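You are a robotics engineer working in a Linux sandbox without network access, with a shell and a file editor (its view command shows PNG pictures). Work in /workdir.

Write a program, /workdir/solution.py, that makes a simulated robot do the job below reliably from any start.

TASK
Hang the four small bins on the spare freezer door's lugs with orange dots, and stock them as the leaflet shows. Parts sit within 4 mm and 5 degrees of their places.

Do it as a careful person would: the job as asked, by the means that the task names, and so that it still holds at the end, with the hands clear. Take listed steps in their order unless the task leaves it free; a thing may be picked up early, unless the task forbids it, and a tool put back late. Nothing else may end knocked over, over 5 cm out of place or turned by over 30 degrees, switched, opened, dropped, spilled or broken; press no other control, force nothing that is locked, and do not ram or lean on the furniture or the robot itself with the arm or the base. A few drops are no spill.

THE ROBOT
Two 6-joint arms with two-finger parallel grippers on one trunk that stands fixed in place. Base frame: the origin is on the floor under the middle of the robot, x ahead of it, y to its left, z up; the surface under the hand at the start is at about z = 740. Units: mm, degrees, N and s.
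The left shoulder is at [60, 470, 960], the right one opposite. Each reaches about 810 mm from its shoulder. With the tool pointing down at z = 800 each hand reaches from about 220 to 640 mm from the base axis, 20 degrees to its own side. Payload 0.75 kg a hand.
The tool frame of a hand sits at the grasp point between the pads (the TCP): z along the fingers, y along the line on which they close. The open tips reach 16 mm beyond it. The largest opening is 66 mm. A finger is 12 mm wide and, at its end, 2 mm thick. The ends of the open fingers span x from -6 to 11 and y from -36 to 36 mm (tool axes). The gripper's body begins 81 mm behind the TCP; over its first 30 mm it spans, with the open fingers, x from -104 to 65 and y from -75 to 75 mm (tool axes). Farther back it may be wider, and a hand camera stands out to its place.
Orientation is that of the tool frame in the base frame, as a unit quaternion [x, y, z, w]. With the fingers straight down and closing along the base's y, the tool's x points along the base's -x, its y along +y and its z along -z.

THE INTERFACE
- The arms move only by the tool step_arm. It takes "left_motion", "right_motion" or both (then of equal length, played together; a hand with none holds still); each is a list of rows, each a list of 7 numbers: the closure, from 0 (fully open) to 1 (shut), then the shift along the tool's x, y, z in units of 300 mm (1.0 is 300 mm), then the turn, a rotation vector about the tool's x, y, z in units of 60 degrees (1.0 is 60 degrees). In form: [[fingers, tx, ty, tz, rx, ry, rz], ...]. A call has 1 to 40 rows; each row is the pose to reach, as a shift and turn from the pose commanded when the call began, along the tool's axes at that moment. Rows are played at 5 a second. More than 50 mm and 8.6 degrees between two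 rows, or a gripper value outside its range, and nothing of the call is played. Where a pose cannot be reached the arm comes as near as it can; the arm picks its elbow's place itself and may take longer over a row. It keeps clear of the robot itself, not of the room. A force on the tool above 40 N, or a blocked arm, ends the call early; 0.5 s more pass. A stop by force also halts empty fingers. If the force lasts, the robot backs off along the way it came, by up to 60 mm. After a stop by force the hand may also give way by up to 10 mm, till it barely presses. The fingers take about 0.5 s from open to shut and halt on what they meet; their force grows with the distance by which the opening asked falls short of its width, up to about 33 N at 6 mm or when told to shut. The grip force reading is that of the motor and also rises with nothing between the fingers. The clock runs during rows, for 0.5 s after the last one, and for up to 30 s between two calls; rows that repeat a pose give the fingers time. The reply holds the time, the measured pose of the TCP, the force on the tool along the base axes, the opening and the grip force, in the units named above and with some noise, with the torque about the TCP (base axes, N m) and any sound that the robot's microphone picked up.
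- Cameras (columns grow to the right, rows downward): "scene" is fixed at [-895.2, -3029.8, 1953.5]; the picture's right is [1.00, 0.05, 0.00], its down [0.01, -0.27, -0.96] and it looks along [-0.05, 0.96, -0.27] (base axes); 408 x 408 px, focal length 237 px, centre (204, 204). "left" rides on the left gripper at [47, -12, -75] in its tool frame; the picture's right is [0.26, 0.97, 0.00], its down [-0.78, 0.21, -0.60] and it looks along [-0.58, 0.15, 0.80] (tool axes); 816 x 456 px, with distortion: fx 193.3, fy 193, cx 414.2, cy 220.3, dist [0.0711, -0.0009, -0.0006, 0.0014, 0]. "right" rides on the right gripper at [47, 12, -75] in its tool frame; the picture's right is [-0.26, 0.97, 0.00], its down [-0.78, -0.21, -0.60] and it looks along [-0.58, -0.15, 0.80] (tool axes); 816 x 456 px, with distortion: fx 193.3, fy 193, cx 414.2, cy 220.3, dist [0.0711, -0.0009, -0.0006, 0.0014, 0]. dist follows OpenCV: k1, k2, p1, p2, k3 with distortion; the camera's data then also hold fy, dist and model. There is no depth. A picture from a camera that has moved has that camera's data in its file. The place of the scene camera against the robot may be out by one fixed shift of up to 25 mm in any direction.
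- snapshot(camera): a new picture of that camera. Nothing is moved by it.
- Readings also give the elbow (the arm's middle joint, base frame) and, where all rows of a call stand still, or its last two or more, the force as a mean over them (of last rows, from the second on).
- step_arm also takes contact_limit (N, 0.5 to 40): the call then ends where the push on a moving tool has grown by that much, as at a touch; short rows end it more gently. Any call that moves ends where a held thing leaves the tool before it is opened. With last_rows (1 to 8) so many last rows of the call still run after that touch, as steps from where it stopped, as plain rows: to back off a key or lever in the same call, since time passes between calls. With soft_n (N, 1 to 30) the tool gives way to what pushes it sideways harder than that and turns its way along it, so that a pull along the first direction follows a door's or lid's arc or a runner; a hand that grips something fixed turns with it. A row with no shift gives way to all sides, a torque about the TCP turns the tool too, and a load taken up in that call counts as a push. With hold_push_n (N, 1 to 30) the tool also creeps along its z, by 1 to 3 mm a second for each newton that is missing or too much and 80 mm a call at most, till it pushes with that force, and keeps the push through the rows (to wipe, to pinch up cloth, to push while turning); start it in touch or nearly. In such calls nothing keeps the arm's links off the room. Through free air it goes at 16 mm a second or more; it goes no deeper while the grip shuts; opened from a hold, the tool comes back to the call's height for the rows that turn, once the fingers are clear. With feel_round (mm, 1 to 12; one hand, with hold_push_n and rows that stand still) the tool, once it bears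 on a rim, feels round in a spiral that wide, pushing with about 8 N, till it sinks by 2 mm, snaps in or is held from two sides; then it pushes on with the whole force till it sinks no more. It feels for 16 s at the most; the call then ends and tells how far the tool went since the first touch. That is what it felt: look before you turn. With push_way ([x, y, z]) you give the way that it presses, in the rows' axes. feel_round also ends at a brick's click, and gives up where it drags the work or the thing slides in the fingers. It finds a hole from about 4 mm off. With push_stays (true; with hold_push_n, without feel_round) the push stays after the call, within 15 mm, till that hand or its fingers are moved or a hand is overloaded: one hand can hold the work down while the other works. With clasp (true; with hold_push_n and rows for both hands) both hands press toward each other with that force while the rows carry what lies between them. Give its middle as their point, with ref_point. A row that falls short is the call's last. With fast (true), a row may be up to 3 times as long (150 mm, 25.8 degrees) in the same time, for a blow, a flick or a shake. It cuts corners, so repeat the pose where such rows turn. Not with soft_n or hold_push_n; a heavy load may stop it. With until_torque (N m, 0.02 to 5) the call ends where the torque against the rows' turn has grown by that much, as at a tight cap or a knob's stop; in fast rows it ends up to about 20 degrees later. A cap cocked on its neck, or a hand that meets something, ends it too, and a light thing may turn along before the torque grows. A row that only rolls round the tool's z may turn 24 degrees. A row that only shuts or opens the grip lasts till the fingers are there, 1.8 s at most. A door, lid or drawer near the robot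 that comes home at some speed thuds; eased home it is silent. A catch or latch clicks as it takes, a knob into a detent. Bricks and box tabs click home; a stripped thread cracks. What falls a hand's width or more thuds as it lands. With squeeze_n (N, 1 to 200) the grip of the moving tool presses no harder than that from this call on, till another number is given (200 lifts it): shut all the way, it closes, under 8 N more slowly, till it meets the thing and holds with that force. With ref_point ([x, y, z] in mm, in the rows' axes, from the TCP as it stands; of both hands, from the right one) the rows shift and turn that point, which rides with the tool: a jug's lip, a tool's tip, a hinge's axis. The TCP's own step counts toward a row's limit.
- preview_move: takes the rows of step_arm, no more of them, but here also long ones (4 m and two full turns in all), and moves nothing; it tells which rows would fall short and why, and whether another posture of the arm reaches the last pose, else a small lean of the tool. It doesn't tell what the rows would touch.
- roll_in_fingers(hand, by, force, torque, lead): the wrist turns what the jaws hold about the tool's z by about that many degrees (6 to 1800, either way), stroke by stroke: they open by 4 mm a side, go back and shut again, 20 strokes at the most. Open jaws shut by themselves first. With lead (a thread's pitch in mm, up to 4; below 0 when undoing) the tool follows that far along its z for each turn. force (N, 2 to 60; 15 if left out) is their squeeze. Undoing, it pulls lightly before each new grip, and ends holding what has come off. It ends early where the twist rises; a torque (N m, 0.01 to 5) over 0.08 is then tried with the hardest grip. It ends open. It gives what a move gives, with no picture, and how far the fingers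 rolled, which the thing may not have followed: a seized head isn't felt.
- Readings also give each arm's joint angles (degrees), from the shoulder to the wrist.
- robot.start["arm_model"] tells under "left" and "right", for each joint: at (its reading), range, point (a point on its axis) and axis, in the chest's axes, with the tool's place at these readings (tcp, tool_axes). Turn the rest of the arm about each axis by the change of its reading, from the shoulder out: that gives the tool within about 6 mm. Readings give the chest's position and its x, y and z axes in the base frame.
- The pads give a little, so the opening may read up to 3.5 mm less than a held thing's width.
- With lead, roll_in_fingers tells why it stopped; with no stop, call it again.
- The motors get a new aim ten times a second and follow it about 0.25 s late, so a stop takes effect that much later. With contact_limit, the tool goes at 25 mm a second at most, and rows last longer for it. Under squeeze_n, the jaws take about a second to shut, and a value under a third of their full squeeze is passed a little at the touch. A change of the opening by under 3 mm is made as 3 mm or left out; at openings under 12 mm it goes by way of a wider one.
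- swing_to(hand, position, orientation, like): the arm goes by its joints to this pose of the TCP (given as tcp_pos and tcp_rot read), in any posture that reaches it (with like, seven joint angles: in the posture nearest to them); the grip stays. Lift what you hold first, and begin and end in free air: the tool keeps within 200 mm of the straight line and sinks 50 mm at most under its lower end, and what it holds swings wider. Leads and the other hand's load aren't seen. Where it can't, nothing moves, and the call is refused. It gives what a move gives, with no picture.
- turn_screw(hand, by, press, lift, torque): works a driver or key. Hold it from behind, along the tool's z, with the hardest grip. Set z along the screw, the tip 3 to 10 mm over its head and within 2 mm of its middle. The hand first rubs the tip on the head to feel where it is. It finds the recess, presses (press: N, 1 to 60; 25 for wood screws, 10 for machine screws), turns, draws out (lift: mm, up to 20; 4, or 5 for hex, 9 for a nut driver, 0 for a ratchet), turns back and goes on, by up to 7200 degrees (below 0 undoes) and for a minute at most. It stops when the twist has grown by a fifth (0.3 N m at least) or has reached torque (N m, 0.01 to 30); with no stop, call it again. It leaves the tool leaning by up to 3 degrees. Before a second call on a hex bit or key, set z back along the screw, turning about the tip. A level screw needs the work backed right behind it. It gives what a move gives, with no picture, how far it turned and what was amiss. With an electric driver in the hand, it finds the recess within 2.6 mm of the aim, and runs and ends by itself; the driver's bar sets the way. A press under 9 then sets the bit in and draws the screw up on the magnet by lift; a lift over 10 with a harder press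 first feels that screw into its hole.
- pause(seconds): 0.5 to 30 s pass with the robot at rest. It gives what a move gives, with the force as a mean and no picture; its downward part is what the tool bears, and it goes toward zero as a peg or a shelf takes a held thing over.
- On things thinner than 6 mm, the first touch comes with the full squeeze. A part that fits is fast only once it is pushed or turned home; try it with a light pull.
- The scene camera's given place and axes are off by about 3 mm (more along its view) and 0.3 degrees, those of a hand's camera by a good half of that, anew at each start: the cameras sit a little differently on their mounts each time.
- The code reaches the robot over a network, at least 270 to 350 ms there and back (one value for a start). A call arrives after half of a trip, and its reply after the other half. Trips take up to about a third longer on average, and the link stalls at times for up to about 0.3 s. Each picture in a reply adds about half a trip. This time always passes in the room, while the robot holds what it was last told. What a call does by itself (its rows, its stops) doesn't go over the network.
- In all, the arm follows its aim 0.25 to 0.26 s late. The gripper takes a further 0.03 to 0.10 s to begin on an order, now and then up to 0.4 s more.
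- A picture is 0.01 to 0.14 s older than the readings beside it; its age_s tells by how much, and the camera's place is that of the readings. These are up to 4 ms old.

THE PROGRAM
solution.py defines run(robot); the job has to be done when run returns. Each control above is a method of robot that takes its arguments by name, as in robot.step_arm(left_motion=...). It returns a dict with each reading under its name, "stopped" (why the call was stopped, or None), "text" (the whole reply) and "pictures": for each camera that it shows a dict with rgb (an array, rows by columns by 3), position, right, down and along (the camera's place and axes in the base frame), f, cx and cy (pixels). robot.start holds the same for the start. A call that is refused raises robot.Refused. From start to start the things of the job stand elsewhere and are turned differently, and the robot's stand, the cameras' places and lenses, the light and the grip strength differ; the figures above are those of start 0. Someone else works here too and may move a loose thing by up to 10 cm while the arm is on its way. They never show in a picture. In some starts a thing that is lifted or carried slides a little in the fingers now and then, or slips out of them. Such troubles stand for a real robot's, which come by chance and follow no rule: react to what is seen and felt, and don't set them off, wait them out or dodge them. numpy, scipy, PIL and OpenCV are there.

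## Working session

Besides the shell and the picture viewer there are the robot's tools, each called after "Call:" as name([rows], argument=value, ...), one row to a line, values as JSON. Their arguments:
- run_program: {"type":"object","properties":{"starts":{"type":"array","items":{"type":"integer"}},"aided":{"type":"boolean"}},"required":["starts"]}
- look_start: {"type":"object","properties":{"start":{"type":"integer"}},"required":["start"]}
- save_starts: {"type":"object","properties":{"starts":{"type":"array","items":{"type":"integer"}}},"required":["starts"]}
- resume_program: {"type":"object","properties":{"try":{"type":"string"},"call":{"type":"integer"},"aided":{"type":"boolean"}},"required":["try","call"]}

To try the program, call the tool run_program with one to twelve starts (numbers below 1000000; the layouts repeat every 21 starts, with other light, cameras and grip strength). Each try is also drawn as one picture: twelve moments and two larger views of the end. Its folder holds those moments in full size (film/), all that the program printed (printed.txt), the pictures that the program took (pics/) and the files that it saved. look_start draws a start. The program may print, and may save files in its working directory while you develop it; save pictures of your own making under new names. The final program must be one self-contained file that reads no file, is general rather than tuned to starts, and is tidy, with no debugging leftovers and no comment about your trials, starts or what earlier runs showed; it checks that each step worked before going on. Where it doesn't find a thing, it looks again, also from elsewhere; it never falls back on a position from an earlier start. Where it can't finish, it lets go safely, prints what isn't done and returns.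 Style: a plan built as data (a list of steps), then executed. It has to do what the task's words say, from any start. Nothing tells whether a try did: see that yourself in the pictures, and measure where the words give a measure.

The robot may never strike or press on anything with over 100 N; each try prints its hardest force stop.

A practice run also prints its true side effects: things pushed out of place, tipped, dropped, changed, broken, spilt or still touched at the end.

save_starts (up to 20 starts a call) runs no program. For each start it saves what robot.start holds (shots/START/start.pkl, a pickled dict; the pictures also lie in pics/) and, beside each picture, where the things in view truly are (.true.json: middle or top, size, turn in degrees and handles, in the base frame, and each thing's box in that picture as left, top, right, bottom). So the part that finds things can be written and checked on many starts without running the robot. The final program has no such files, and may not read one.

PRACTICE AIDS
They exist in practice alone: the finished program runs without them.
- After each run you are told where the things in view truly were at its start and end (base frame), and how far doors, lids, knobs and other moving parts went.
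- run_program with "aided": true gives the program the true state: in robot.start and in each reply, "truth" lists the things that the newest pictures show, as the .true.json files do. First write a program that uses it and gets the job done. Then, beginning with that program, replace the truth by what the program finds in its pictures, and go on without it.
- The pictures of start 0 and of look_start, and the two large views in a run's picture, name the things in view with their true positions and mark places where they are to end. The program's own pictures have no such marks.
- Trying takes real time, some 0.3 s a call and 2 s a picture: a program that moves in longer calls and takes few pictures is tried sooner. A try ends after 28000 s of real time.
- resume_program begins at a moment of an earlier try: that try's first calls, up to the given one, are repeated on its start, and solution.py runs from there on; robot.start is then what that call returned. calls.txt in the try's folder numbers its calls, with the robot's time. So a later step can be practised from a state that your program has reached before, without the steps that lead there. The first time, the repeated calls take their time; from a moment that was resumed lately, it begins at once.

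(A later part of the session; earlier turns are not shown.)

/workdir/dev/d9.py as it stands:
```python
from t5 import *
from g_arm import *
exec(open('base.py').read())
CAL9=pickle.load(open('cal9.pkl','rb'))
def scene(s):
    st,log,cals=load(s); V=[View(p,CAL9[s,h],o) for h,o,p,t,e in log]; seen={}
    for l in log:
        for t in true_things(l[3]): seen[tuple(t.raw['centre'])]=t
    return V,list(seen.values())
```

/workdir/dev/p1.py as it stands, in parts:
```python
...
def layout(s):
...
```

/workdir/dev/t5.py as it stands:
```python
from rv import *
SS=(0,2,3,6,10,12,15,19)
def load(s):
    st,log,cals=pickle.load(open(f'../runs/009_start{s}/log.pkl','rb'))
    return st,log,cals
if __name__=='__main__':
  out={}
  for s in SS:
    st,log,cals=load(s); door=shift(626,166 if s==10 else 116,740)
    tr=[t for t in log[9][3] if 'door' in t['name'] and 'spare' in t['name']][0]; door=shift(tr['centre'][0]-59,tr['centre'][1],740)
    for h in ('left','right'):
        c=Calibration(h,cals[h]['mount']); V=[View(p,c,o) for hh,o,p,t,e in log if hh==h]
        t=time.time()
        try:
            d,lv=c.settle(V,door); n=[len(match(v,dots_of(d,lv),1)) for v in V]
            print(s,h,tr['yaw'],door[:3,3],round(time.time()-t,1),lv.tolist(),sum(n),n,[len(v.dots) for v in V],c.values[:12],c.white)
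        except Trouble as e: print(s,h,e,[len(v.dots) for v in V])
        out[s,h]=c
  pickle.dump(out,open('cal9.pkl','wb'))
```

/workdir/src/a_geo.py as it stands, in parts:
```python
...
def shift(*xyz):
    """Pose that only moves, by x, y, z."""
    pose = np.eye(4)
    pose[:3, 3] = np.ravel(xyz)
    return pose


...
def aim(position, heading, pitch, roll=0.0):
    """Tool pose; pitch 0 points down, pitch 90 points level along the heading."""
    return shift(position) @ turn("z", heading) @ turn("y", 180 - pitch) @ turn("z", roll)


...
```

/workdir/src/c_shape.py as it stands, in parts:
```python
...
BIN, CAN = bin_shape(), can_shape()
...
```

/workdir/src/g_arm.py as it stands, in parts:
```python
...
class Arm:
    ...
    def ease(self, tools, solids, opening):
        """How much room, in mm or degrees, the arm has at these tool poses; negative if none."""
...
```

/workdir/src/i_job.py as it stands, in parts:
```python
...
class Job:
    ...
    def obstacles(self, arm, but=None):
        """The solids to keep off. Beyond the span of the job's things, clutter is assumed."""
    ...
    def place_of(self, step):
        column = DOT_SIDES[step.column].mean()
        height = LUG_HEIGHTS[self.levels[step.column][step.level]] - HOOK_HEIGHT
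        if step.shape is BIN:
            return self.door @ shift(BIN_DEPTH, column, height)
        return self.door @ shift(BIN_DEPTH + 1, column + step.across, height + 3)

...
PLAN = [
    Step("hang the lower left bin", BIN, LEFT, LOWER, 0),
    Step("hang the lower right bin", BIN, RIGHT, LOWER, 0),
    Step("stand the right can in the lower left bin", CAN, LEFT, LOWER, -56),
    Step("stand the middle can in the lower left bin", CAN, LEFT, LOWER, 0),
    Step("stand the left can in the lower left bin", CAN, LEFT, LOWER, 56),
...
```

```bash
cd /workdir; cat src/g_arm.py src/h_grasp.py
```

```text
from f_fit import *

# ------------------------------------------------------------------ motion

LINK_MASSES = np.array([0.8, 0.8, 0.32, 0.41, 0.12, 0.6])    # kg
LINK_MIDDLES = [(0, 0, 0), (20, 0, 220), (0, 0, 105), (0, 0, 50), (0, 0, 40), (0, 0, 85)]
SAG = np.array([0, 0.17, 0.19, 0.9, 0.5, 0])                 # degrees for each N m
FRICTION = np.array([0.25, 0, 0.4, 0.2, 0.13, 0.25])         # degrees
LOAD_FRICTION = np.array([0, 0.09, 0, 0, 0, 0])              # degrees for each N m
JUMP = np.array([0.2, 0.2, 0.25, 0.4, 0.4, 0.4])             # degrees, the least that a joint moves


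def gravity_torques(hand, joints):
    frames = chain(hand, joints)[:6]
    middles = np.array([apply(frame, middle) for frame, middle in zip(frames, LINK_MIDDLES)])
    torques = []
    for k, (frame, axis) in enumerate(zip(frames, JOINT_AXES)):
        moment = np.cross(LINK_MASSES[k:] @ (middles[k:] - frame[:3, 3]), [0, 0, -9.81e-3])
        torques.append(moment @ (frame[:3, 2] * MIRROR[hand] if axis == "z" else frame[:3, 1]))
    return np.array(torques)


def joint_line(a, b, step):
    count = max(1, int(np.ceil(np.abs(b - a).max() / step)))
    return a + np.linspace(0, 1, count + 1)[1:, None] * (b - a)


class Arm:
    """One arm, driven so that its true tool, not its command, gets where it is sent."""

    def __init__(self, robot, hand):
        self.robot, self.hand = robot, hand
        self.note(robot.start)
        mount = inv(self.read_tool) @ eye_pose(robot.start["pictures"][hand])
        self.calibration = Calibration(hand, mount)
        self.closure, self.command = 0.0, None
        self.bias, self.drag = np.zeros(6), np.zeros(6)    # learnt changes to sag and friction
        self.held, self.hold = None, None    # the thing in the hand, and its pose in the tool's frame

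    def note(self, reply):
        self.read_tool = shift(reply[f"{self.hand}_tcp_pos"])
        self.read_tool[:3, :3] = Rotation.from_quat(reply[f"{self.hand}_tcp_rot"]).as_matrix()
        self.joints = inverse(self.hand, self.read_tool)
        if self.joints is None:
            self.joints = np.delete(reply[f"{self.hand}_joint angles"], 2)
        self.opening = reply[f"{self.hand}_grip_width"]

    @property
    def tool(self):
        return self.calibration.tool(self.joints)

    def look(self):
        picture = self.robot.snapshot(camera=self.hand)["pictures"][self.hand]
        view = View(picture, self.calibration, self.opening)
        self.joints = view.joints
        return view

    def lead(self, joints, way):
        """The command that brings the joints here against sag and friction, moving the given way."""
        torques = gravity_torques(self.hand, joints)
        friction = FRICTION + LOAD_FRICTION * abs(torques) + self.drag
        return joints + way * friction - SAG * torques + self.bias

    def take_over(self):
        """Make the commanded pose a known one."""
        self.command = self.lead(self.joints, 0)
        pose = forward(self.hand, self.command)
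        self.note(self.robot.swing_to(
            hand=self.hand, position=pose[:3, 3].tolist(), like=np.insert(self.command, 2, 0).tolist(),
            orientation=Rotation.from_matrix(pose[:3, :3]).as_quat().tolist()))

    def send(self, commands, **options):
        """Play commanded joint angles, one set to a row."""
        for first in range(0, len(commands), 40):
            part = commands[first:first + 40]
            steps = inv(forward(self.hand, self.command)) @ forward(self.hand, np.array(part))
            rows = [[self.closure] + (untwist(step) / np.repeat([300, 60], 3)).tolist() for step in steps]
            reply = self.robot.step_arm(**{f"{self.hand}_motion": rows}, **options)
            self.note(reply)
            self.command = part[-1]
            if reply["stopped"]:
                self.take_over()
                raise Trouble(f"the {self.hand} arm was stopped: {reply['stopped']}")

    def follow(self, path, speed, free=True):
        """Follow a path of joint angles at so many mm a row; in free air, learn what it fell short."""
        if self.command is None:
            self.take_over()
        last, way, commands = self.joints, np.zeros(6), [self.command]
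        for joints in path:
            way = np.clip(way + (joints - last) / 0.1, -1, 1)
            commands += list(joint_line(commands[-1], self.lead(joints, way), 0.5))
            last = joints
        tools = forward(self.hand, np.array(commands))
        steps = np.array([untwist(step) for step in inv(tools[:-1]) @ tools[1:]])
        lengths = np.max([norm(steps[:, :3], axis=1), 5.5 * norm(steps[:, 3:], axis=1),
                          5 * abs(np.diff(commands, axis=0)).max(axis=1)], axis=0)
        reached = np.r_[0, np.cumsum(lengths + 1e-6)]
        count = int(reached[-1] / speed) + (4 if reached[-1] > 3 * speed else 2)
        rates = np.minimum(np.minimum(np.arange(count), np.arange(count)[::-1]) + 1, 3)
        marks = np.cumsum(rates) / rates.sum() * reached[-1]
        rows = np.transpose([np.interp(marks, reached, angles) for angles in np.transpose(commands)])
        self.send(list(rows) + [rows[-1]] * 2 + [self.lead(last, 0)])
        if free:
            short = np.clip(last - self.joints, -0.6, 0.6)
            self.bias = np.clip(self.bias + 0.5 * short * abs(way), -2, 2)
            self.drag = np.clip(self.drag + 0.15 * short * way, -0.5 * FRICTION - 0.1, 0.5)

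    def line(self, start, goal, step=8.0):
        """Joint angles along a straight way of the tool; None if it leaves the arm's range."""
        move = untwist(inv(start) @ goal)
        count = int(max(norm(move[:3]), 4 * norm(move[3:])) / step) + 1
        path = [self.calibration.joints(start @ twist(move * share))
                for share in np.linspace(0, 1, count + 1)]
        if min(map(joint_room, path[1:])) < -5 or path[0] is None or abs(np.diff(path, axis=0)).max() > 3 * step:
            return None
        return np.array(path[1:])

    def glide(self, goal, speed=10.0, free=True):
        path = self.line(self.tool, goal)
        if path is None:
            raise Trouble(f"the {self.hand} arm cannot go straight to its goal")
        self.follow(path, speed, free=free)

    def settle(self, goal, point=(0, 0, 0), tolerance=1.0, heights=0.3, tries=6):
        """Bring a point of the tool to its goal. Joints move in jumps, so as few as can be are moved."""
        weights = np.array([1, 1, heights, 0.5, 0.5, 0.5])    # for each mm along x, y, z and each degree

        def miss(joints):
            tool = self.calibration.tool(joints)
            return weights * np.r_[apply(tool, point) - apply(goal, point), untwist(inv(goal) @ tool)[3:]]

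        def correction(chosen):
            step = np.zeros(6)
            step[list(chosen)] = np.linalg.lstsq(rates[:, chosen], -now, rcond=0.01)[0]
            too_fine = np.maximum(JUMP - abs(step), 0)[list(chosen)] * norm(rates[:, chosen], axis=0)
            return np.sum((now + rates @ step) ** 2) + np.sum(0.2 + too_fine ** 2), list(step)

        for _ in range(tries):
            now = miss(self.joints)
            if norm(now) < tolerance:
                break
            rates = np.transpose([miss(self.joints + step) - now for step in np.eye(6)])
            _, step = min(correction(chosen) for count in range(1, 7)
                          for chosen in itertools.combinations(range(6), count))
            self.follow([self.joints + step], 10)
        return norm(miss(self.joints))

    def grip(self, opening, squeeze=200, rows=3):
        """Set the fingers to an opening, or shut them on a thing."""
        if self.command is None:
            self.take_over()
        self.closure = 1 - opening / FULL_OPENING
        self.send([self.command] * rows, squeeze_n=squeeze)

    def solids(self):
        """The hand and forearm as they stand."""
        frames = self.calibration.frames(self.joints)
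        return [Solid(apply(frames[6], hand_skin(self.opening))),
                rod(frames[2][:3, 3], frames[4][:3, 3], 50, 6)]

    def clearance(self, path, solids, skin, far=60.0):
        """Least distance of the forearm, and of points that ride with the tool, from the solids."""
        frames = self.calibration.frames(np.atleast_2d(path))
        far = least_gap(apply(frames[3], FOREARM_SKIN), solids, far)
        return least_gap(apply(frames[6], skin), solids, far)

    def ease(self, tools, solids, opening):
        """How much room, in mm or degrees, the arm has at these tool poses; negative if none."""
        path = []
        for tool in tools:
            path.append(self.calibration.joints(tool))
            if joint_room(path[-1]) < 0:
                return -99.0
        return self.clearance(np.array(path), solids, hand_skin(opening), min(15, 4 + min(map(joint_room, path))))

    def route(self, goal, solids, margin=22.0):
        """A path of joint angles to the goal that keeps off the solids."""
        start, chance, skin = self.joints, np.random.default_rng(0), hand_skin(self.opening)
        if self.held:
            skin = np.vstack([skin, apply(self.hold, self.held.shape.skin)])
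        ends = [self.clearance(joints, solids, skin) - 2 for joints in (start, goal)]

        def open_way(a, b):
            path = joint_line(a, b, 1.5)
            needed = np.min([np.full(len(path), margin)] + [
                gap + 0.8 * abs(path - end).max(axis=1) for gap, end in zip(ends, (start, goal))], axis=0)
            return all(self.clearance(path[needed.round() == gap], solids, skin, margin + 1) > gap - 1
                       for gap in np.unique(needed.round()))

        trees, ways = ([[start]], [[goal]]), [(start, goal)] * open_way(start, goal)
        for attempt in range(400):
            if ways:
                break
            spread = 8 + attempt / 3
            via = start + (goal - start) * chance.uniform() + chance.normal(0, spread, 6) * [.6, .6, .6, 1, 1, 1]
            if joint_room(via) < 0 or self.clearance(via, solids, skin) < margin + 10:
                continue
            links = [next((branch + [via] for branch in tree[:1] + tree[:0:-1][:3]
                           if open_way(branch[-1], via)), None) for tree in trees]
            if all(links):
                ways.append(links[0] + links[1][-2::-1])
            for tree, link in zip(trees, links):
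                tree.extend([link] * bool(link))
        if not ways:
            raise Trouble(f"the {self.hand} arm finds no free way")
        return np.vstack([joint_line(a, b, 4) for a, b in zip(ways[0], ways[0][1:])])

    def travel(self, goal, solids, speed=30.0):
        joints = self.calibration.joints(goal)
        if joint_room(joints) < -5:
            raise Trouble(f"the {self.hand} arm cannot reach its goal")
        self.follow(self.route(joints, solids), speed)
from g_arm import *

# ------------------------------------------------------------------ grasps

# The tool's pose on a thing, the width between the pads, the openings to come and to go with,
# and how much room (mm) another grasp may have more before it is preferred.
Grasp = collections.namedtuple("Grasp", "pose width coming going cost")
# The poses through which a thing goes to its place, and the cost of that way.
Way = collections.namedtuple("Way", "poses cost")

BACK_OFF = shift(0, 0, -50)
BIN_DEPTH = 1.5       # of a hung bin's origin in the door
HOOK_HEIGHT = 44.0    # of the lugs' middle over a hung bin's underside
RIM = (-36.6, 57.0)   # the inner side and the top of the front rim, from the middle of a bin's floor


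def bin_grasps():
    """By a side wall: as deep as the door's ribs allow, the inner finger just over the front rim."""
    for side, pitch, roll in itertools.product((1, -1), range(35, 70, 5), (0, 180)):
        tool = aim((0, side * 86.5, 80), 0, pitch, roll)
        tool = shift(-5.5 - apply(tool, FINGER[0].corners)[:, 0].max(), 0, 0) @ tool
        while FINGER[0].gap(apply(inv(tool), BIN.heart) * [1, 0, 1] + [0, 6, 0]) > 4.5:
            tool = shift(0, 0, -0.25) @ tool
        yield Grasp(tool, 5, 24, 16, 0.15 * (pitch - 35) + 2 * (roll == 0))


def can_grasps():
    for pitch, roll in itertools.product(range(0, 75, 5), (0, 180)):
        yield Grasp(aim((0, 0, 79), 0, pitch, roll), 52, FULL_OPENING, 60, 0.02 * pitch + 1.5 * (roll > 0))


def pack_grasps(shape, cocks, bite, offsets=(0,)):
    """Across the thin side, the far pad biting so deep.

    A cocked hand leans back from the pack, which the arms need to reach the door. The shallower
    the bite, the more of that lean the grip keeps.
    """
    depth, _, height = shape.size
    for cock, lean, offset, roll in itertools.product(cocks, range(-60, 61, 5), offsets, (90, -90)):
        turned = turn("y", 180 - cock) @ turn("x", lean) @ turn("z", roll)
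        lowest = min(apply(turned, [(-2, 0, 16), (9, 0, 16)]), key=lambda corner: corner[2])
        below = depth * np.tan(np.radians(cock)) + bite
        across = turn("y", -cock)[:3, 0]
        width = across @ [depth, 0, below]
        tool = shift([-depth / 2, offset, height - below] + across * width / 2 - lowest) @ turned
        yield Grasp(tool, width, min(width + 20, FULL_OPENING), depth + 16, 0.02 * abs(lean) + 0.12 * abs(offset))


CARRYING = {BIN: list(bin_grasps()), CAN: list(can_grasps()),
            CARTON: list(pack_grasps(CARTON, [9], 11, (-10, 0, 10))), BOX: list(pack_grasps(BOX, [9], 11))}
PASSING = {**CARRYING, CARTON: list(pack_grasps(CARTON, [0], 28)), BOX: list(pack_grasps(BOX, [0], 28))}
NUDGING = {**CARRYING, **{shape: list(pack_grasps(shape, range(20, 35, 2), 5)) for shape in (CARTON, BOX)}}


def twins(shape, pose):
    """The poses at which a shape looks as it does at this one."""
    return pose @ turn("z", np.arange(0, 360, shape.symmetry or 10))


def ways_in(shape, place):
    """Ways into a place on the door. A pack goes in tilted and stands up when it is let go."""
    if shape is BIN:
        return [Way([place @ shift(x, 0, z) for x, z in ((-48, 21.5), (-24, 21.5), (0, 21.5), (0, 0))], 0)]
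    if shape is CAN:
        return [Way([pose @ shift(0, 0, z) for z in (66, 33, 0)], 0) for pose in twins(CAN, place)]
    ways, half = [], shape.size[0] / 2
    for tilt in range(0, 24):
        edge = max(-half, RIM[0] + RIM[1] * np.tan(np.radians(tilt)))
        first, last = (place @ shift(x, 0, z) @ turn("y", -angle) @ shift(half, 0, 0)
                       for x, z, angle in ((RIM[0] + 12, RIM[1] + 9, tilt + 6), (edge, 0, tilt)))
        ways.append(Way([first, between(first, last, 0.5), last], 0.15 * tilt + 0.7 * (edge + half)))
    return ways


def ways_down(shape, pose):
    return [Way([twin @ shift(0, 0, 30), twin], 0) for twin in twins(shape, pose)]
```

```bash
cd /workdir; cat src/i_job.py; cat dev/p1.py dev/base.py dev/build.py dev/fake.py
```

```text
from h_grasp import *

# --------------------------------------------------------------------- job

# Tool poses (x, y, z, heading, pitch, roll) that show the door's dots from many sides, and the table.
DOOR_LOOKS = {
    "left": [(380, 310, 970, 10, 25, 5), (390, 260, 1090, -55, 45, -85), (430, 240, 1110, -55, 30, -80),
             (450, 290, 990, -70, 30, -70), (440, 30, 1010, 5, 20, 50), (350, 30, 1040, -20, 20, 5),
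             (300, 110, 1010, 0, 40, -15), (370, 120, 1090, 5, 70, 85), (500, 110, 960, 10, 60, 20)],
    "right": [(380, -120, 1030, 20, 30, 15), (320, -70, 980, -10, 25, -5), (400, 0, 1090, 25, 40, 35),
              (360, 100, 1080, 45, 40, 15), (460, -20, 1010, 45, 40, -25), (430, 10, 1090, 50, 30, 70),
              (400, -60, 1080, 55, 20, 60), (440, -120, 1030, 85, 25, 80), (420, -200, 1000, 60, 55, 90)]}
TABLE_LOOKS = {
    "left": [(440, 340, 1020, 0, 0, 0), (470, 120, 1000, -20, 25, 0)],
    "right": [(480, -60, 1010, 20, 30, 0), (560, -260, 1000, 0, 35, 0), (420, -330, 980, 0, 35, 0)]}
PARKED = {"left": aim((300, 470, 1130), 0, 0), "right": aim((300, -470, 1130), 0, 0)}
FURNITURE = [block((330, 1000), (-900, 900), (690, TABLE + 14)), block((-200, 200), (-600, 600), (600, 850))]
UNSEEN = [block((590, 800), (-200, 450), (700, 1240)), block((300, 900), (-900, 1000), (700, TABLE + 135))]

STANDING = (6, 6, 2, 0.01, 0.01, 6)    # how far a standing thing may be from where it is thought
IN_HAND = (3, 1, 3, 5, 5, 5)           # and a held one, in the tool's axes

Move = collections.namedtuple("Move", "value arm thing pose grasp")


class Job:
    """What is known of the table and the door, and the skills that change them."""

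    def __init__(self, robot):
        self.arms = [Arm(robot, hand) for hand in ("left", "right")]
        self.door, self.levels, self.things = None, None, []
        self.span, self.vacated = (np.inf, -np.inf), []

    # ---- the room

    def screens(self, but=None):
        """The solids that may hide a thing."""
        return ([solid.moved(self.door) for solid in DOOR[:6]]
                + [solid for thing in self.things if thing is not but and thing.shape is not BIN
                   for solid in thing.solids])

    def obstacles(self, arm, but=None):
        """The solids to keep off. Beyond the span of the job's things, clutter is assumed."""
        solids = FURNITURE + [solid for other in self.arms if other is not arm for solid in other.solids()]
        if not self.things:
            return solids + UNSEEN
        for margin, height in (12, 80), (45, 135):
            solids += [block((330, 1000), ys, (TABLE, TABLE + height))
                       for ys in ((-900, self.span[0] - margin), (self.span[1] + margin, 1000))]
        return (solids + [solid.moved(self.door) for solid in DOOR]
                + [solid for thing in self.things if thing not in (but, arm.held) for solid in thing.solids])

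    def park(self, arm):
        if norm(arm.tool[:3, 3] - PARKED[arm.hand][:3, 3]) > 40:
            arm.travel(PARKED[arm.hand], self.obstacles(arm))

    def take_turn(self, arm):
        for other in self.arms:
            if other is not arm:
                self.park(other)

    def tour(self, arm, looks):
        self.take_turn(arm)
        arm.grip(0)
        views = []
        for look in looks:
            arm.travel(aim(look[:3], *look[3:]), self.obstacles(arm))
            views.append(arm.look())
        return views

    def survey(self, wanted):
        """Find the door, calibrate both arms on it, and find the things."""
        views = []
        for arm in self.arms:
            seen = self.tour(arm, DOOR_LOOKS[arm.hand] + TABLE_LOOKS[arm.hand])
            self.door, self.levels = arm.calibration.settle(seen, self.door)
            views += seen
        self.find(wanted, views)

    def find(self, wanted, views):
        for shape, count in wanted.items():
            fits = [Fit(shape, guess, views, (8, 8, 3, 0.01, 0.01, 8), self.screens())
                    for guess in guesses(shape, views, (320, 720), (-400, 640), count + 5)]
            for fit in sorted(fits, key=lambda fit: -fit.edges * fit.colour):
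                others = [solid for thing in self.things for solid in thing.solids]
                if count and fit.edges > 0.6 and least_gap(apply(fit.pose, shape.skin), others) > -2:
                    self.things.append(Thing(shape, fit.pose))
                    count -= 1
        ys = np.concatenate([apply(thing.pose, thing.shape.skin)[:, 1] for thing in self.things])
        self.span = min(self.span[0], ys.min()), max(self.span[1], ys.max())

    def measure(self, arm, thing, spread, pivot=None):
        """Look at a thing from where the arm is, and note its pose."""
        view = arm.look()
        if thing is arm.held:
            thing.pose, pivot = view.tool @ arm.hold, view.tool
        fit = Fit(thing.shape, thing.pose, [view], spread, self.screens(thing), pivot)
        if fit.edges < 0.45:
            raise Trouble(f"the {thing.shape.name} is not where it should be")
        thing.pose = fit.pose
        if thing is arm.held:
            arm.hold = inv(view.tool) @ fit.pose
        return fit

    # ---- choosing

    def best_way(self, arm, solids, hold, opening, ways):
        """The value of the roomiest way for a thing held so, and that way."""
        best = (-50.0, None)
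        for way in ways:
            tools = [pose @ inv(hold) for pose in way.poses[::-1]]
            if 15 - way.cost > best[0]:
                room = arm.ease(tools + [tools[0] @ BACK_OFF], solids, opening)
                if room > 1.5 and room - way.cost > best[0]:
                    best = (room - way.cost, way)
        return best

    def endings(self, thing, grasps, ways):
        """The arms and grasps with which a thing can go one of the ways, best first."""
        found = []
        for arm in self.arms:
            solids = self.obstacles(arm, thing)
            for grasp in grasps[thing.shape]:
                value, way = self.best_way(arm, solids, inv(grasp.pose), grasp.going, ways)
                if way:
                    found.append((value - grasp.cost, arm, grasp, way))
        return sorted(found, key=lambda ending: -ending[0])

    def best_move(self, thing, pose, endings):
        """The best way to take a thing from a pose so that one of the endings follows, or None."""
        best, solids = None, {arm: self.obstacles(arm, thing) for arm in self.arms}
        for value, arm, grasp, way in endings:
            if best and value <= best.value:
                break
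            end = arm.calibration.joints(way.poses[0] @ inv(grasp.pose))
            for twin in twins(thing.shape, pose):
                tool = twin @ grasp.pose
                room = arm.ease([tool, tool @ BACK_OFF, shift(0, 0, 25) @ tool], solids[arm], grasp.coming)
                if room > 2.5:
                    worth = (value - 0.8 * max(10 - room, 0)
                             - 0.01 * abs(arm.calibration.joints(tool) - end).sum())
                    if not best or worth > best.value:
                        best = Move(worth, arm, thing, twin, grasp)
        return best

    def staging_poses(self, thing):
        """Poses on the flat ground that other things have left, between two of them or at one."""
        spots = [(a + b) / 2 for a, b in itertools.combinations_with_replacement(self.vacated, 2)
                 if norm(a - b) < 120 and abs(a[2] - b[2]) < 2 and (thing.shape is CAN or a is not b)]
        others = [solid for other in self.things if other is not thing for solid in other.solids]
        poses = [shift(spot) @ turn("z", heading) for spot in spots
                 for heading in ((0, -20, 20, -40, -60) if thing.shape.symmetry else (0,))]
        return [pose for pose in poses if least_gap(apply(pose, thing.shape.skin), others) > 12]

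    def choose(self, things, ways):
        """A move of one of the things toward its place, and the ways for that move."""
        endings = {thing: self.endings(thing, CARRYING, ways) for thing in things}
        moves = [self.best_move(thing, thing.pose, endings[thing]) for thing in things]
        if any(moves):
            return max(filter(None, moves), key=lambda move: move.value), ways
        for thing in things:
            onward = [self.best_move(thing, pose, endings[thing]) for pose in self.staging_poses(thing)]
            for later in sorted(filter(None, onward), key=lambda move: -move.value):
                down = ways_down(thing.shape, later.pose)
                move = self.best_move(thing, thing.pose, self.endings(thing, PASSING, down))
                if move:
                    return move, down
        raise Trouble(f"no arm can bring a {things[0].shape.name} to its place")

    # ---- handling

    def pick(self, move, lift):
        arm, thing, grasp = move.arm, move.thing, move.grasp
        self.take_turn(arm)
        thing.pose = move.pose
        arm.grip(grasp.coming)
        arm.travel(thing.pose @ grasp.pose @ BACK_OFF, self.obstacles(arm))
        self.measure(arm, thing, (6, 6, 0.7, 0.01, 0.01, 6 if thing.shape.symmetry else 0.01))
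        goal = thing.pose @ grasp.pose
        arm.settle(goal @ BACK_OFF, tolerance=2)
        arm.glide(goal)
        arm.settle(goal, heights=1)
        arm.grip(0, rows=5)
        if not grasp.width - 12 < arm.opening < grasp.width + 4:
            raise Trouble(f"the fingers missed the {thing.shape.name}")
        arm.held, arm.hold = thing, inv(arm.tool) @ thing.pose
        if thing.place is None:
            self.vacated.append(thing.pose[:3, 3])
        arm.glide(shift(lift) @ arm.tool, 6)
        self.measure(arm, thing, IN_HAND)

    def carry(self, arm, grasp, ways):
        """Bring the held thing to the start of a way, and return that way."""
        for _ in range(3):
            _, way = self.best_way(arm, self.obstacles(arm), arm.hold, grasp.going, ways)
            if not way:
                raise Trouble(f"the {arm.held.shape.name} sits badly in the fingers")
            before = arm.hold
            arm.travel(way.poses[0] @ inv(arm.hold), self.obstacles(arm), 22)
            self.measure(arm, arm.held, IN_HAND)
            if norm(untwist(inv(before) @ arm.hold)) < 3:
                return way
        raise Trouble(f"the {arm.held.shape.name} keeps sliding in the fingers")

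    def steer(self, arm, pose, tolerance=1.0, speed=8):
        """Bring the held thing to a pose."""
        goal = pose @ inv(arm.hold)
        arm.glide(goal, speed)
        arm.settle(goal, arm.hold[:3, 3], tolerance)

    def set_down(self, arm, pose):
        self.steer(arm, shift(0, 0, 4) @ pose)
        height = (arm.tool @ arm.hold)[2, 3] - pose[2, 3]
        arm.glide(shift(0, 0, -height - 1.5) @ arm.tool, 4, free=False)

    def hang(self, arm, way):
        outside, _, inside, hung = way.poses
        self.steer(arm, between(outside, inside, 0.25), 0.8)
        arm.glide(inside @ inv(arm.hold), 5, free=False)
        self.measure(arm, arm.held, IN_HAND)
        arm.glide(shift(0, 0, -2) @ hung @ inv(arm.hold), 5, free=False)

    def let_go(self, arm, grasp, pose):
        thing = arm.held
        arm.grip(grasp.going, rows=5)
        arm.held, thing.pose = None, pose
        arm.glide(arm.tool @ BACK_OFF, 8)
        self.measure(arm, thing, STANDING)

    def place_of(self, step):
        column = DOT_SIDES[step.column].mean()
        height = LUG_HEIGHTS[self.levels[step.column][step.level]] - HOOK_HEIGHT
        if step.shape is BIN:
            return self.door @ shift(BIN_DEPTH, column, height)
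        return self.door @ shift(BIN_DEPTH + 1, column + step.across, height + 3)

    def perform(self, step):
        place = self.place_of(step)
        ways = ways_in(step.shape, place)
        for _ in range(4):
            loose = [thing for thing in self.things if thing.shape is step.shape and thing.place is None]
            move, chosen = self.choose(loose, ways)
            self.pick(move, (0, 0, 25))
            way = self.carry(move.arm, move.grasp, chosen)
            if step.shape is BIN and chosen is ways:
                self.hang(move.arm, way)
            else:
                move.arm.settle(way.poses[0] @ inv(move.arm.hold), move.arm.hold[:3, 3], 1.5)
                self.set_down(move.arm, way.poses[-1])
            self.let_go(move.arm, move.grasp, place if chosen is ways else way.poses[-1])
            if chosen is ways:
                move.thing.place = step
                return move


LEFT, RIGHT = LOWER, UPPER = 0, 1
Step = collections.namedtuple("Step", "words shape column level across")
PLAN = [
    Step("hang the lower left bin", BIN, LEFT, LOWER, 0),
    Step("hang the lower right bin", BIN, RIGHT, LOWER, 0),
    Step("stand the right can in the lower left bin", CAN, LEFT, LOWER, -56),
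    Step("stand the middle can in the lower left bin", CAN, LEFT, LOWER, 0),
    Step("stand the left can in the lower left bin", CAN, LEFT, LOWER, 56),
    Step("stand the right carton in the lower right bin", CARTON, RIGHT, LOWER, -42),
    Step("stand the left carton in the lower right bin", CARTON, RIGHT, LOWER, 42),
    Step("hang the upper left bin", BIN, LEFT, UPPER, 0),
    Step("hang the upper right bin", BIN, RIGHT, UPPER, 0),
    Step("stand the box in the upper left bin", BOX, LEFT, UPPER, 0),
]
# offline check of the planner on true layouts
from d9 import *
from i_job import *
def tiny(m):
    g=m.grasp.pose; return f'{m.arm.hand[0]} v{m.value:.1f} from{m.pose[:2,3].round()} hd{heading_of(m.pose):.0f} tcp{g[:3,3].round()} z{g[:3,2].round(2)} x{g[:3,0].round(1)}'
class Rb: pass
def layout(s):
    r=Rb(); r.start=pickle.load(open(f'../shots/{s}/start.pkl','rb')); job=Job(r)
    job.door=shift(626,166 if s==10 else 116,740); job.levels=[[0,4],[1,5]]
    seen={}
    import json,glob
    for f in glob.glob(f'../shots/{s}/pics/*.true.json'):
        d=json.load(open(f)); d=d if isinstance(d,list) else d.get('things',d)
        for t in true_things(d): seen[tuple(t.raw['centre'])]=t
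    job.things=list(seen.values()); ys=np.concatenate([apply(t.pose,t.shape.skin)[:,1] for t in job.things]); job.span=ys.min(),ys.max()
    for a in job.arms: a.joints=a.calibration.joints(PARKED[a.hand])
    return job
if __name__=='__main__':
  for s in map(int,sys.argv[1:]):
    job=layout(s); print('start',s,len(job.things))
    for step in PLAN:
        place=job.place_of(step); ways=ways_in(step.shape,place)
        while True:
            t=time.time(); loose=[x for x in job.things if x.shape is step.shape and x.place is None]
            if not loose: break
            try: m,ch=job.choose(loose,ways)
            except Trouble as e: print(e); break
            v,w=job.best_way(m.arm,job.obstacles(m.arm,m.thing),inv(m.grasp.pose),m.grasp.going,ch)
            print(step.shape.name,'' if ch is ways else 'RELAY',tiny(m),f'| room{v+w.cost:.1f} tilt{tilt_of(w.poses[-1]):.0f} hd{heading_of(w.poses[-1]):.0f}',m.arm.calibration.joints(w.poses[-1]@m.grasp.pose).round().astype(int),f'{time.time()-t:.1f}s')
            job.vacated.append(m.thing.pose[:3,3]); m.thing.pose=place if ch is ways else w.poses[-1]
            if ch is ways: m.thing.place=step; break
import pickle,time
np.set_printoptions(suppress=True,precision=1,linewidth=170)
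def known(robot):
    arms={h:Arm(robot,h) for h in ('left','right')}
    for s in (0,2,3,6,10,12,15,19):
        st,cv=pickle.load(open('/workdir/dev/calv.pkl','rb'))[s]
        if np.allclose(st,robot.start['left_tcp_pos'],atol=1.0):
            for h,a in arms.items(): a.calibration.adopt(cv[h][0]); a.calibration.white=cv[h][1]
            return arms,shift(626,166 if s==10 else 116,740),s
    raise SystemExit('unknown start')
NAMES={'small door bin':BIN,'peach nectar can':CAN,'lemon ice carton':CARTON,'freeze pop box':BOX}
def true_things(truth):
    out=[]
    for t in truth or []:
        if t['name'] in NAMES:
            sh=NAMES[t['name']]; th=Thing(sh,shift(t['centre'])@turn('z',t['yaw']+90)@shift(0,0,-sh.size[2]/2)); th.raw=t; out.append(th)
    return out
def peek(robot,a,shape,near,tag=''):
    sn=robot.snapshot(camera=a.hand); LOG.append((tag,a.hand,a.opening,sn['pictures'][a.hand],sn['truth']))
    ts=[t for t in true_things(sn['truth']) if t.shape is shape]
    if not ts: print(tag,'unseen'); return None
    t=min(ts,key=lambda t:norm(t.pose[:3,3]-near[:3,3])); r=t.raw
    print(tag,r['centre'],r['yaw'],r['tilt'],{k:v for k,v in r.items() if k not in('name','centre','yaw','tilt','size','foot_top_z')},'want',apply(near,shape.middle[:3,3]),'open',a.opening); return t
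LOG=[]
def cocked(shape,al,be,off,flip,extra=8):
    d,w,H=shape.size; h=d*np.tan(np.radians(al))+extra; op=d*np.cos(np.radians(al))+h*np.sin(np.radians(al))
    R=turn('y',180-al)@turn('x',be)@turn('z',flip); c=turn('y',-al)[:3,0]
    return shift(np.array([-d/2,off,H-h])+c*op/2-16*R[:3,2])@R,op
import sys,re
out=[]
for f in sys.argv[1:]:
    t=open(f).read()
    t=re.sub(r'^from [a-z]_\w+ import \*\n\n*','',t,flags=re.M)
    out.append(t.strip('\n'))
open('/workdir/solution.py','w').write('\n\n\n'.join(out)+'\n')
# dry run of solution.py against an ideal arm, to catch plain errors
import sys,pickle,time,numpy as np; sys.path.insert(0,'/workdir'); import solution as S
class R:
    class Refused(Exception): pass
    def __init__(s):
        s.start=pickle.load(open('/workdir/shots/0/start.pkl','rb')); s.r=dict(s.start); s.n=0; s.M={}
        for h in ('left','right'):
            M=S.shift(s.r[h+'_tcp_pos']); M[:3,:3]=S.Rotation.from_quat(s.r[h+'_tcp_rot']).as_matrix(); s.M[h]=M
        s.mt={h:S.inv(s.M[h])@S.eye_pose(s.start['pictures'][h]) for h in s.M}
    def out(s):
        for h,M in s.M.items(): s.r[h+'_tcp_pos']=M[:3,3]; s.r[h+'_tcp_rot']=S.Rotation.from_matrix(M[:3,:3]).as_quat()
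        s.r['stopped']=None; return dict(s.r)
    def swing_to(s,hand,position,orientation,like=None):
        M=S.shift(position); M[:3,:3]=S.Rotation.from_quat(orientation).as_matrix(); s.M[hand]=M; return s.out()
    def step_arm(s,**k):
        for h in s.M:
            rows=k.get(h+'_motion')
            if rows:
                P=[np.eye(4)]+[S.twist(np.array(r[1:])*np.repeat([300,60],3)) for r in rows]; s.n+=len(rows)
                for a,b in zip(P,P[1:]):
                    d=S.untwist(S.inv(a)@b); assert S.norm(d[:3])<50 and S.norm(d[3:])<8.6,d
                s.M[h]=s.M[h]@P[-1]; s.r[h+'_grip_width']=66*(1-rows[-1][0])
        return s.out()
    def snapshot(s,camera):
        C=s.M[camera]@s.mt[camera]; return {'pictures':{camera:dict(s.start['pictures'][camera],position=C[:3,3],right=C[:3,0],down=C[:3,1],along=C[:3,2])}}
r=R(); t=time.time(); S.run(r); print('rows',r.n,time.time()-t)
```

View /workdir/start0/pics/000_scene.png

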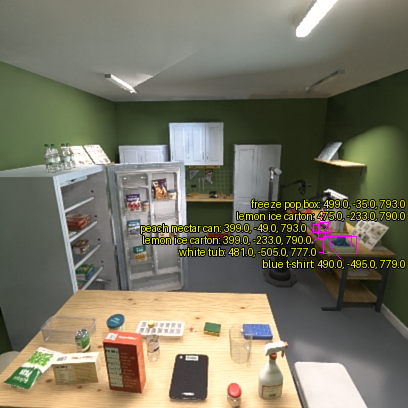

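```bash
cd /workdir; sed -i 's/end = arm.calibration.joints(way.poses\[0\] @ inv(grasp.pose))/end = arm.calibration.joints(way.poses[0] @ grasp.pose)/' src/i_job.py; cd dev; nproc; time python3 p1.py 2
```

```text
2
start 2 10
bin  l v2.9 from[503. 239.] hd0 tcp[-22. -86.  56.] z[ 0.6  0.  -0.8] x[0.8 0.  0.6] | room4.0 tilt0 hd0 [  38   48   62  -30   45 -125] 0.3s
bin  l v-0.8 from[397. 239.] hd0 tcp[-22.  86.  56.] z[ 0.6  0.  -0.8] x[0.8 0.  0.6] | room4.0 tilt0 hd0 [  41   52   46  -27   57 -129] 0.2s
can  l v4.8 from[399. -49.] hd-65 tcp[ 0.  0. 79.] z[ 0.6  0.  -0.8] x[0.8 0.  0.6] | room7.7 tilt0 hd-40 [ 25  43  66  14  37 157] 2.3s
no arm can bring a can to its place
can  l v5.0 from[399.  35.] hd10 tcp[ 0.  0. 79.] z[ 0.9  0.  -0.4] x[-0.4  0.  -0.9] | room7.1 tilt0 hd30 [ 34  45  81 -82  56 117] 2.2s
carton  r v-3.1 from[ 488. -234.] hd-61 tcp[-2. 13. 96.] z[ 0.1  0.3 -0.9] x[ 0.1 -0.9 -0.3] | room7.9 tilt21 hd0 [ 41  58  26  -3  60 -54] 4.9s
carton  r v-5.8 from[ 399. -233.] hd-177 tcp[ -2. -15.  95.] z[ 0.1  0.7 -0.7] x[ 0.1 -0.7 -0.7] | room8.4 tilt22 hd0 [ 38  60  30  29  44 -77] 2.7s
bin  l v-1.6 from[397. 451.] hd0 tcp[-22. -86.  56.] z[ 0.6  0.  -0.8] x[0.8 0.  0.6] | room4.0 tilt0 hd0 [  38   43   36  -22   73 -141] 0.2s
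bin RELAY l v10.1 from[503. 451.] hd0 tcp[-23. -86.  59.] z[ 0.7  0.  -0.7] x[0.7 0.  0.7] | room15.0 tilt0 hd-60 [ 30  19 139 130  28  24] 0.3s
bin  l v-3.3 from[450. 239.] hd-60 tcp[-24.  86.  62.] z[ 0.8  0.  -0.6] x[0.6 0.  0.8] | room4.0 tilt0 hd0 [  45   39   43  -42   60 -126] 0.0s
box  l v4.9 from[499. -35.] hd2 tcp[ -2.  -1. 102.] z[ 0.1 -0.4 -0.9] x[ 0.1  0.9 -0.4] | room14.6 tilt20 hd0 [ 20  25  60  16  61 -80] 0.9s
real	0m16.040s
user	0m16.108s
sys	0m0.063s
```

```bash
cd /workdir; ls start0/pics runs/016_start0 runs/009_start0; cat dev/d9.py dev/rv.py; sed -n 1,40p dev/t10.py
```

```text
runs/009_start0:
calls.txt
film
film.png
log.pkl
pics
printed.txt
solution.py

runs/016_start0:
calls.txt
film
film.png
pics
printed.txt
solution.py

start0/pics:
000_left.json
000_left.png
000_right.json
000_right.png
000_scene.json
000_scene.png
from t5 import *
from g_arm import *
exec(open('base.py').read())
CAL9=pickle.load(open('cal9.pkl','rb'))
def scene(s):
    st,log,cals=load(s); V=[View(p,CAL9[s,h],o) for h,o,p,t,e in log]; seen={}
    for l in log:
        for t in true_things(l[3]): seen[tuple(t.raw['centre'])]=t
    return V,list(seen.values())
from t2 import *
def plane(v,o,a,b,w,h,mm,pose=np.eye(4),gamma=1):
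    # rectify: image x along a, image y along b from origin o
    i,j=np.meshgrid(np.arange(int(w/mm)),np.arange(int(h/mm))); P=np.array(o)+i[...,None]*mm*np.array(a)+j[...,None]*mm*np.array(b)
    uv=v.project(apply(pose,P.reshape(-1,3))).reshape(i.shape+(2,)).astype(np.float32)
    im=cv2.remap(v.rgb,uv,None,cv2.INTER_CUBIC)[...,::-1].copy()
    for ax,d,n in ((0,a,w),(1,b,h)):
        k=np.argmax(np.abs(d)); s=d[k]
        for val in range(-1000,2000,10):
            t=(val-o[k])*s
            if 0<=t<n:
                t=int(round(t/mm)); ov=im.copy()
                cv2.line(ov,(t,0) if ax==0 else (0,t),(t,9999) if ax==0 else (9999,t),(0,0,255),1); im=cv2.addWeighted(ov,.3,im,.7,0)
                cv2.putText(im,str(val),(t+1,10) if ax==0 else (0,t-1),0,.35,(0,255,255),1)
    return im
def grid(ims,cols,f='../pics/m.png'):
    H=max(i.shape[0] for i in ims); W=max(i.shape[1] for i in ims); ims=[np.pad(i,((0,H-i.shape[0]+3),(0,W-i.shape[1]+3),(0,0))) for i in ims]
    while len(ims)%cols: ims.append(ims[0]*0)
    cv2.imwrite(f,np.vstack([np.hstack(ims[i:i+cols]) for i in range(0,len(ims),cols)]))
from d9 import *
def draw(v,shape,pose,im=None,k=2,col=(0,255,0)):
    if im is None: im=cv2.resize(np.clip(v.rgb*(200/v.calibration.white.mean()),0,255).astype(np.uint8)[...,::-1],None,fx=k,fy=k,interpolation=cv2.INTER_CUBIC)
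    m=shape.marks; sight=unit(apply(inv(pose),v.pose[:3,3])-m[:,:3]); a,b=(sight*m[:,6:9]).sum(1),(sight*m[:,9:12]).sum(1)
    ok=((a>0)!=(b>0))|((a>0)&(b>0)&((m[:,6:9]*m[:,9:12]).sum(1)<.5))
    for p in v.project(apply(pose,m[ok,:3])): cv2.circle(im,tuple((((p+.5)*k-.5)*16).round().astype(int)),12,col,-1,cv2.LINE_AA,4)
    return im
def perr(shape,true,pose):
    e=untwist(inv(true@shape.middle)@pose@shape.middle); e[:3]=true[:3,:3]@e[:3]
    e[5]=0 if not shape.symmetry else (e[5]+shape.symmetry/2)%shape.symmetry-shape.symmetry/2
    return e
if __name__=='__main__':
  rng=np.random.default_rng(0); E={}
  for s in SS:
    V,T=scene(s); D=[x.moved(shift(626,166 if s==10 else 116,740)) for x in DOOR[:6]]
    for t in T:
        so=[x for u in T if u is not t and u.shape is not BIN for x in u.solids]+D
        vs=V[:10] if t.shape is BIN else V[10:]
        t0=time.time(); f=Fit(t.shape,t.pose@twist(rng.normal(0,1,6)*[3,3,1.5,0,0,3]),vs,[4,4,2,.01,.01,4],so)
        e=perr(t.shape,t.pose,f.pose); E.setdefault(t.shape.name,[]).append(np.r_[e[[0,1,2,5]],f.edges*10,f.colour*10,f.seen,time.time()-t0])
  for k,x in E.items(): print(k,'mean',np.mean(x,0),'sd',np.std(x,0),'min',np.min(x,0),'max',np.max(x,0),sep='\n  ')
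```

```bash
cd /workdir; ls runs/009_start0/pics | head -30; python3 -c "
import cv2,numpy as np,glob
f=sorted(glob.glob('runs/009_start0/pics/*.png'))
f=[x for x in f if 'scene' not in x]
ims=[cv2.imread(f[i]) for i in (2,8,13,15)]
cv2.imwrite('pics/m.png',np.vstack([np.hstack(ims[:2]),np.hstack(ims[2:])]))"
```

```text
000_left.json
000_left.png
000_right.json
000_right.png
000_scene.json
000_scene.png
005_left.json
005_left.png
007_left.json
007_left.png
010_left.json
010_left.png
012_left.json
012_left.png
015_left.json
015_left.png
017_left.json
017_left.png
020_left.json
020_left.png
023_left.json
023_left.png
025_left.json
025_left.png
028_left.json
028_left.png
046_right.json
046_right.png
048_right.json
048_right.png
```

View /workdir/pics/m.png

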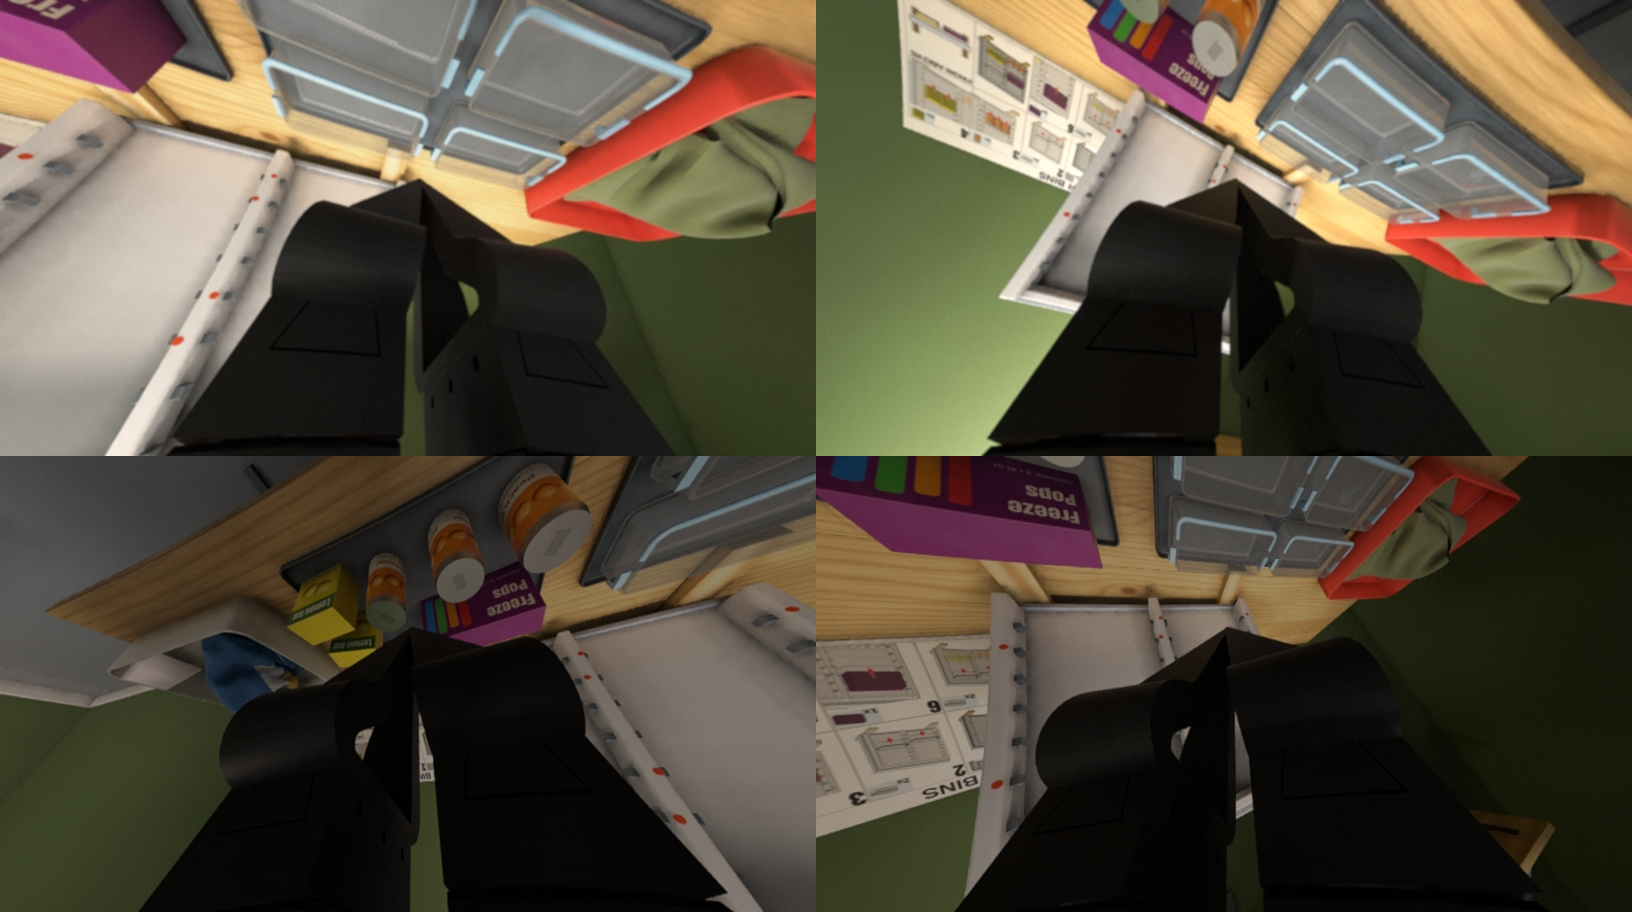

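```bash
cd /workdir/dev; cat > p2.py <<'E'
from p1 import *
job=layout(2)
bins=[t for t in job.things if t.shape is BIN]; cans=[t for t in job.things if t.shape is CAN]
bins[0].pose=job.place_of(PLAN[0]); bins[1].pose=job.place_of(PLAN[1])
for name,filled,tgt in (('R first',[],2),('M first',[],3),('L first',[],4),('M after R',[2],3),('M after L',[4],3),('R after M',[3],2),('L after M',[3],4)):
    for c in cans: c.pose=shift(400,-100,744)
    for k in filled: cans[0].pose=job.place_of(PLAN[k])
    place=job.place_of(PLAN[tgt]); print(name)
    for arm in job.arms:
        so=job.obstacles(arm,cans[2]); res=[]
        for hd in range(-90,91,10):
            best=(-99,0,0)
            for pitch in range(0,75,5):
                for roll in (0,180):
                    tools=[place@shift(0,0,z)@aim((0,0,79),hd,pitch,roll) for z in (0,33,66)]
                    r=arm.ease(tools+[tools[0]@BACK_OFF],so,60)
                    best=max(best,(r,pitch,roll))
            if best[0]>-3: res.append(f'{hd}:{best[0]:.1f}/{best[1]}{"u" if best[2] else ""}')
        print('  ',arm.hand,*res)
E
python3 p2.py
```

```text
R first
   left -60:0.6/55 -50:6.0/65u -40:7.7/35u -30:4.3/45 -20:4.8/70 -10:2.2/35 0:1.3/45 10:-0.2/60
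   right
M first
   left -40:0.4/65 -30:6.9/40 -20:10.0/40 -10:15.0/40u 0:15.0/65u 10:15.0/65u 20:15.0/60 30:11.0/65 40:0.2/55u
   right
L first
   left -10:0.2/70u 0:1.5/40 10:3.0/35 20:4.8/50 30:7.5/70 40:7.7/35u 50:6.0/65u 60:0.6/55
   right
M after R
   left -40:-0.3/50 -30:-2.4/35
   right
M after L
   left 30:-2.4/35 40:-0.3/50
   right
R after M
   left
   right
L after M
   left
   right
```

```bash
cd /workdir/dev; cat > p2.py <<'E'
from p1 import *
job=layout(2)
bins=[t for t in job.things if t.shape is BIN]; cans=[t for t in job.things if t.shape is CAN]
bins[0].pose=job.place_of(PLAN[0]); bins[1].pose=job.place_of(PLAN[1])
H,tip,op=map(float,sys.argv[1:4])
PL={2:-57.5,3:0,4:57.5}
po=lambda k: job.place_of(PLAN[k]._replace(across=PL[k]))
for name,filled,tgt in (('M after R',[2],3),('M after LR',[4,2],3),('R after M',[3],2),('L after M',[3],4)):
    for c in cans: c.pose=shift(400,-100,744)
    for c,k in zip(cans,filled): c.pose=po(k)
    place=po(tgt); print(name)
    for arm in job.arms[:1]:
        so=job.obstacles(arm,cans[2]); res=[]
        for hd in range(-90,91,5):
            best=(-99,0,0)
            for pitch in range(0,80,5):
                for roll in (0,180):
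                    tools=[place@shift(0,0,z)@aim((0,0,H),hd,pitch,roll)@shift(-3.5,0,-tip) for z in (0,20,40,66)]
                    r=arm.ease(tools+[tools[0]@shift(0,0,-z) for z in (10,25,50)],so,op)
                    best=max(best,(r,pitch,roll))
            if best[0]>0: res.append(f'{hd}:{best[0]:.1f}/{best[1]}{"u" if best[2] else ""}')
        print('  ',arm.hand,*res)
E
python3 p2.py 88 8 57; python3 p2.py 91 9 57
```

```text
M after R
   left -40:5.4/70u -35:4.3/75 -30:2.8/75u -25:0.2/45
M after LR
   left
R after M
   left -45:0.1/30u
L after M
   left 45:0.1/30u
M after R
   left -45:1.1/75u -40:6.2/70u -35:5.0/75 -30:3.7/75u -25:0.6/45
M after LR
   left
R after M
   left -60:0.3/50 -55:0.7/40u -50:1.8/40 -45:0.7/35 -40:0.0/25u
L after M
   left 40:0.0/25u 45:0.7/35 50:1.8/40 55:0.7/40u 60:0.3/50
```

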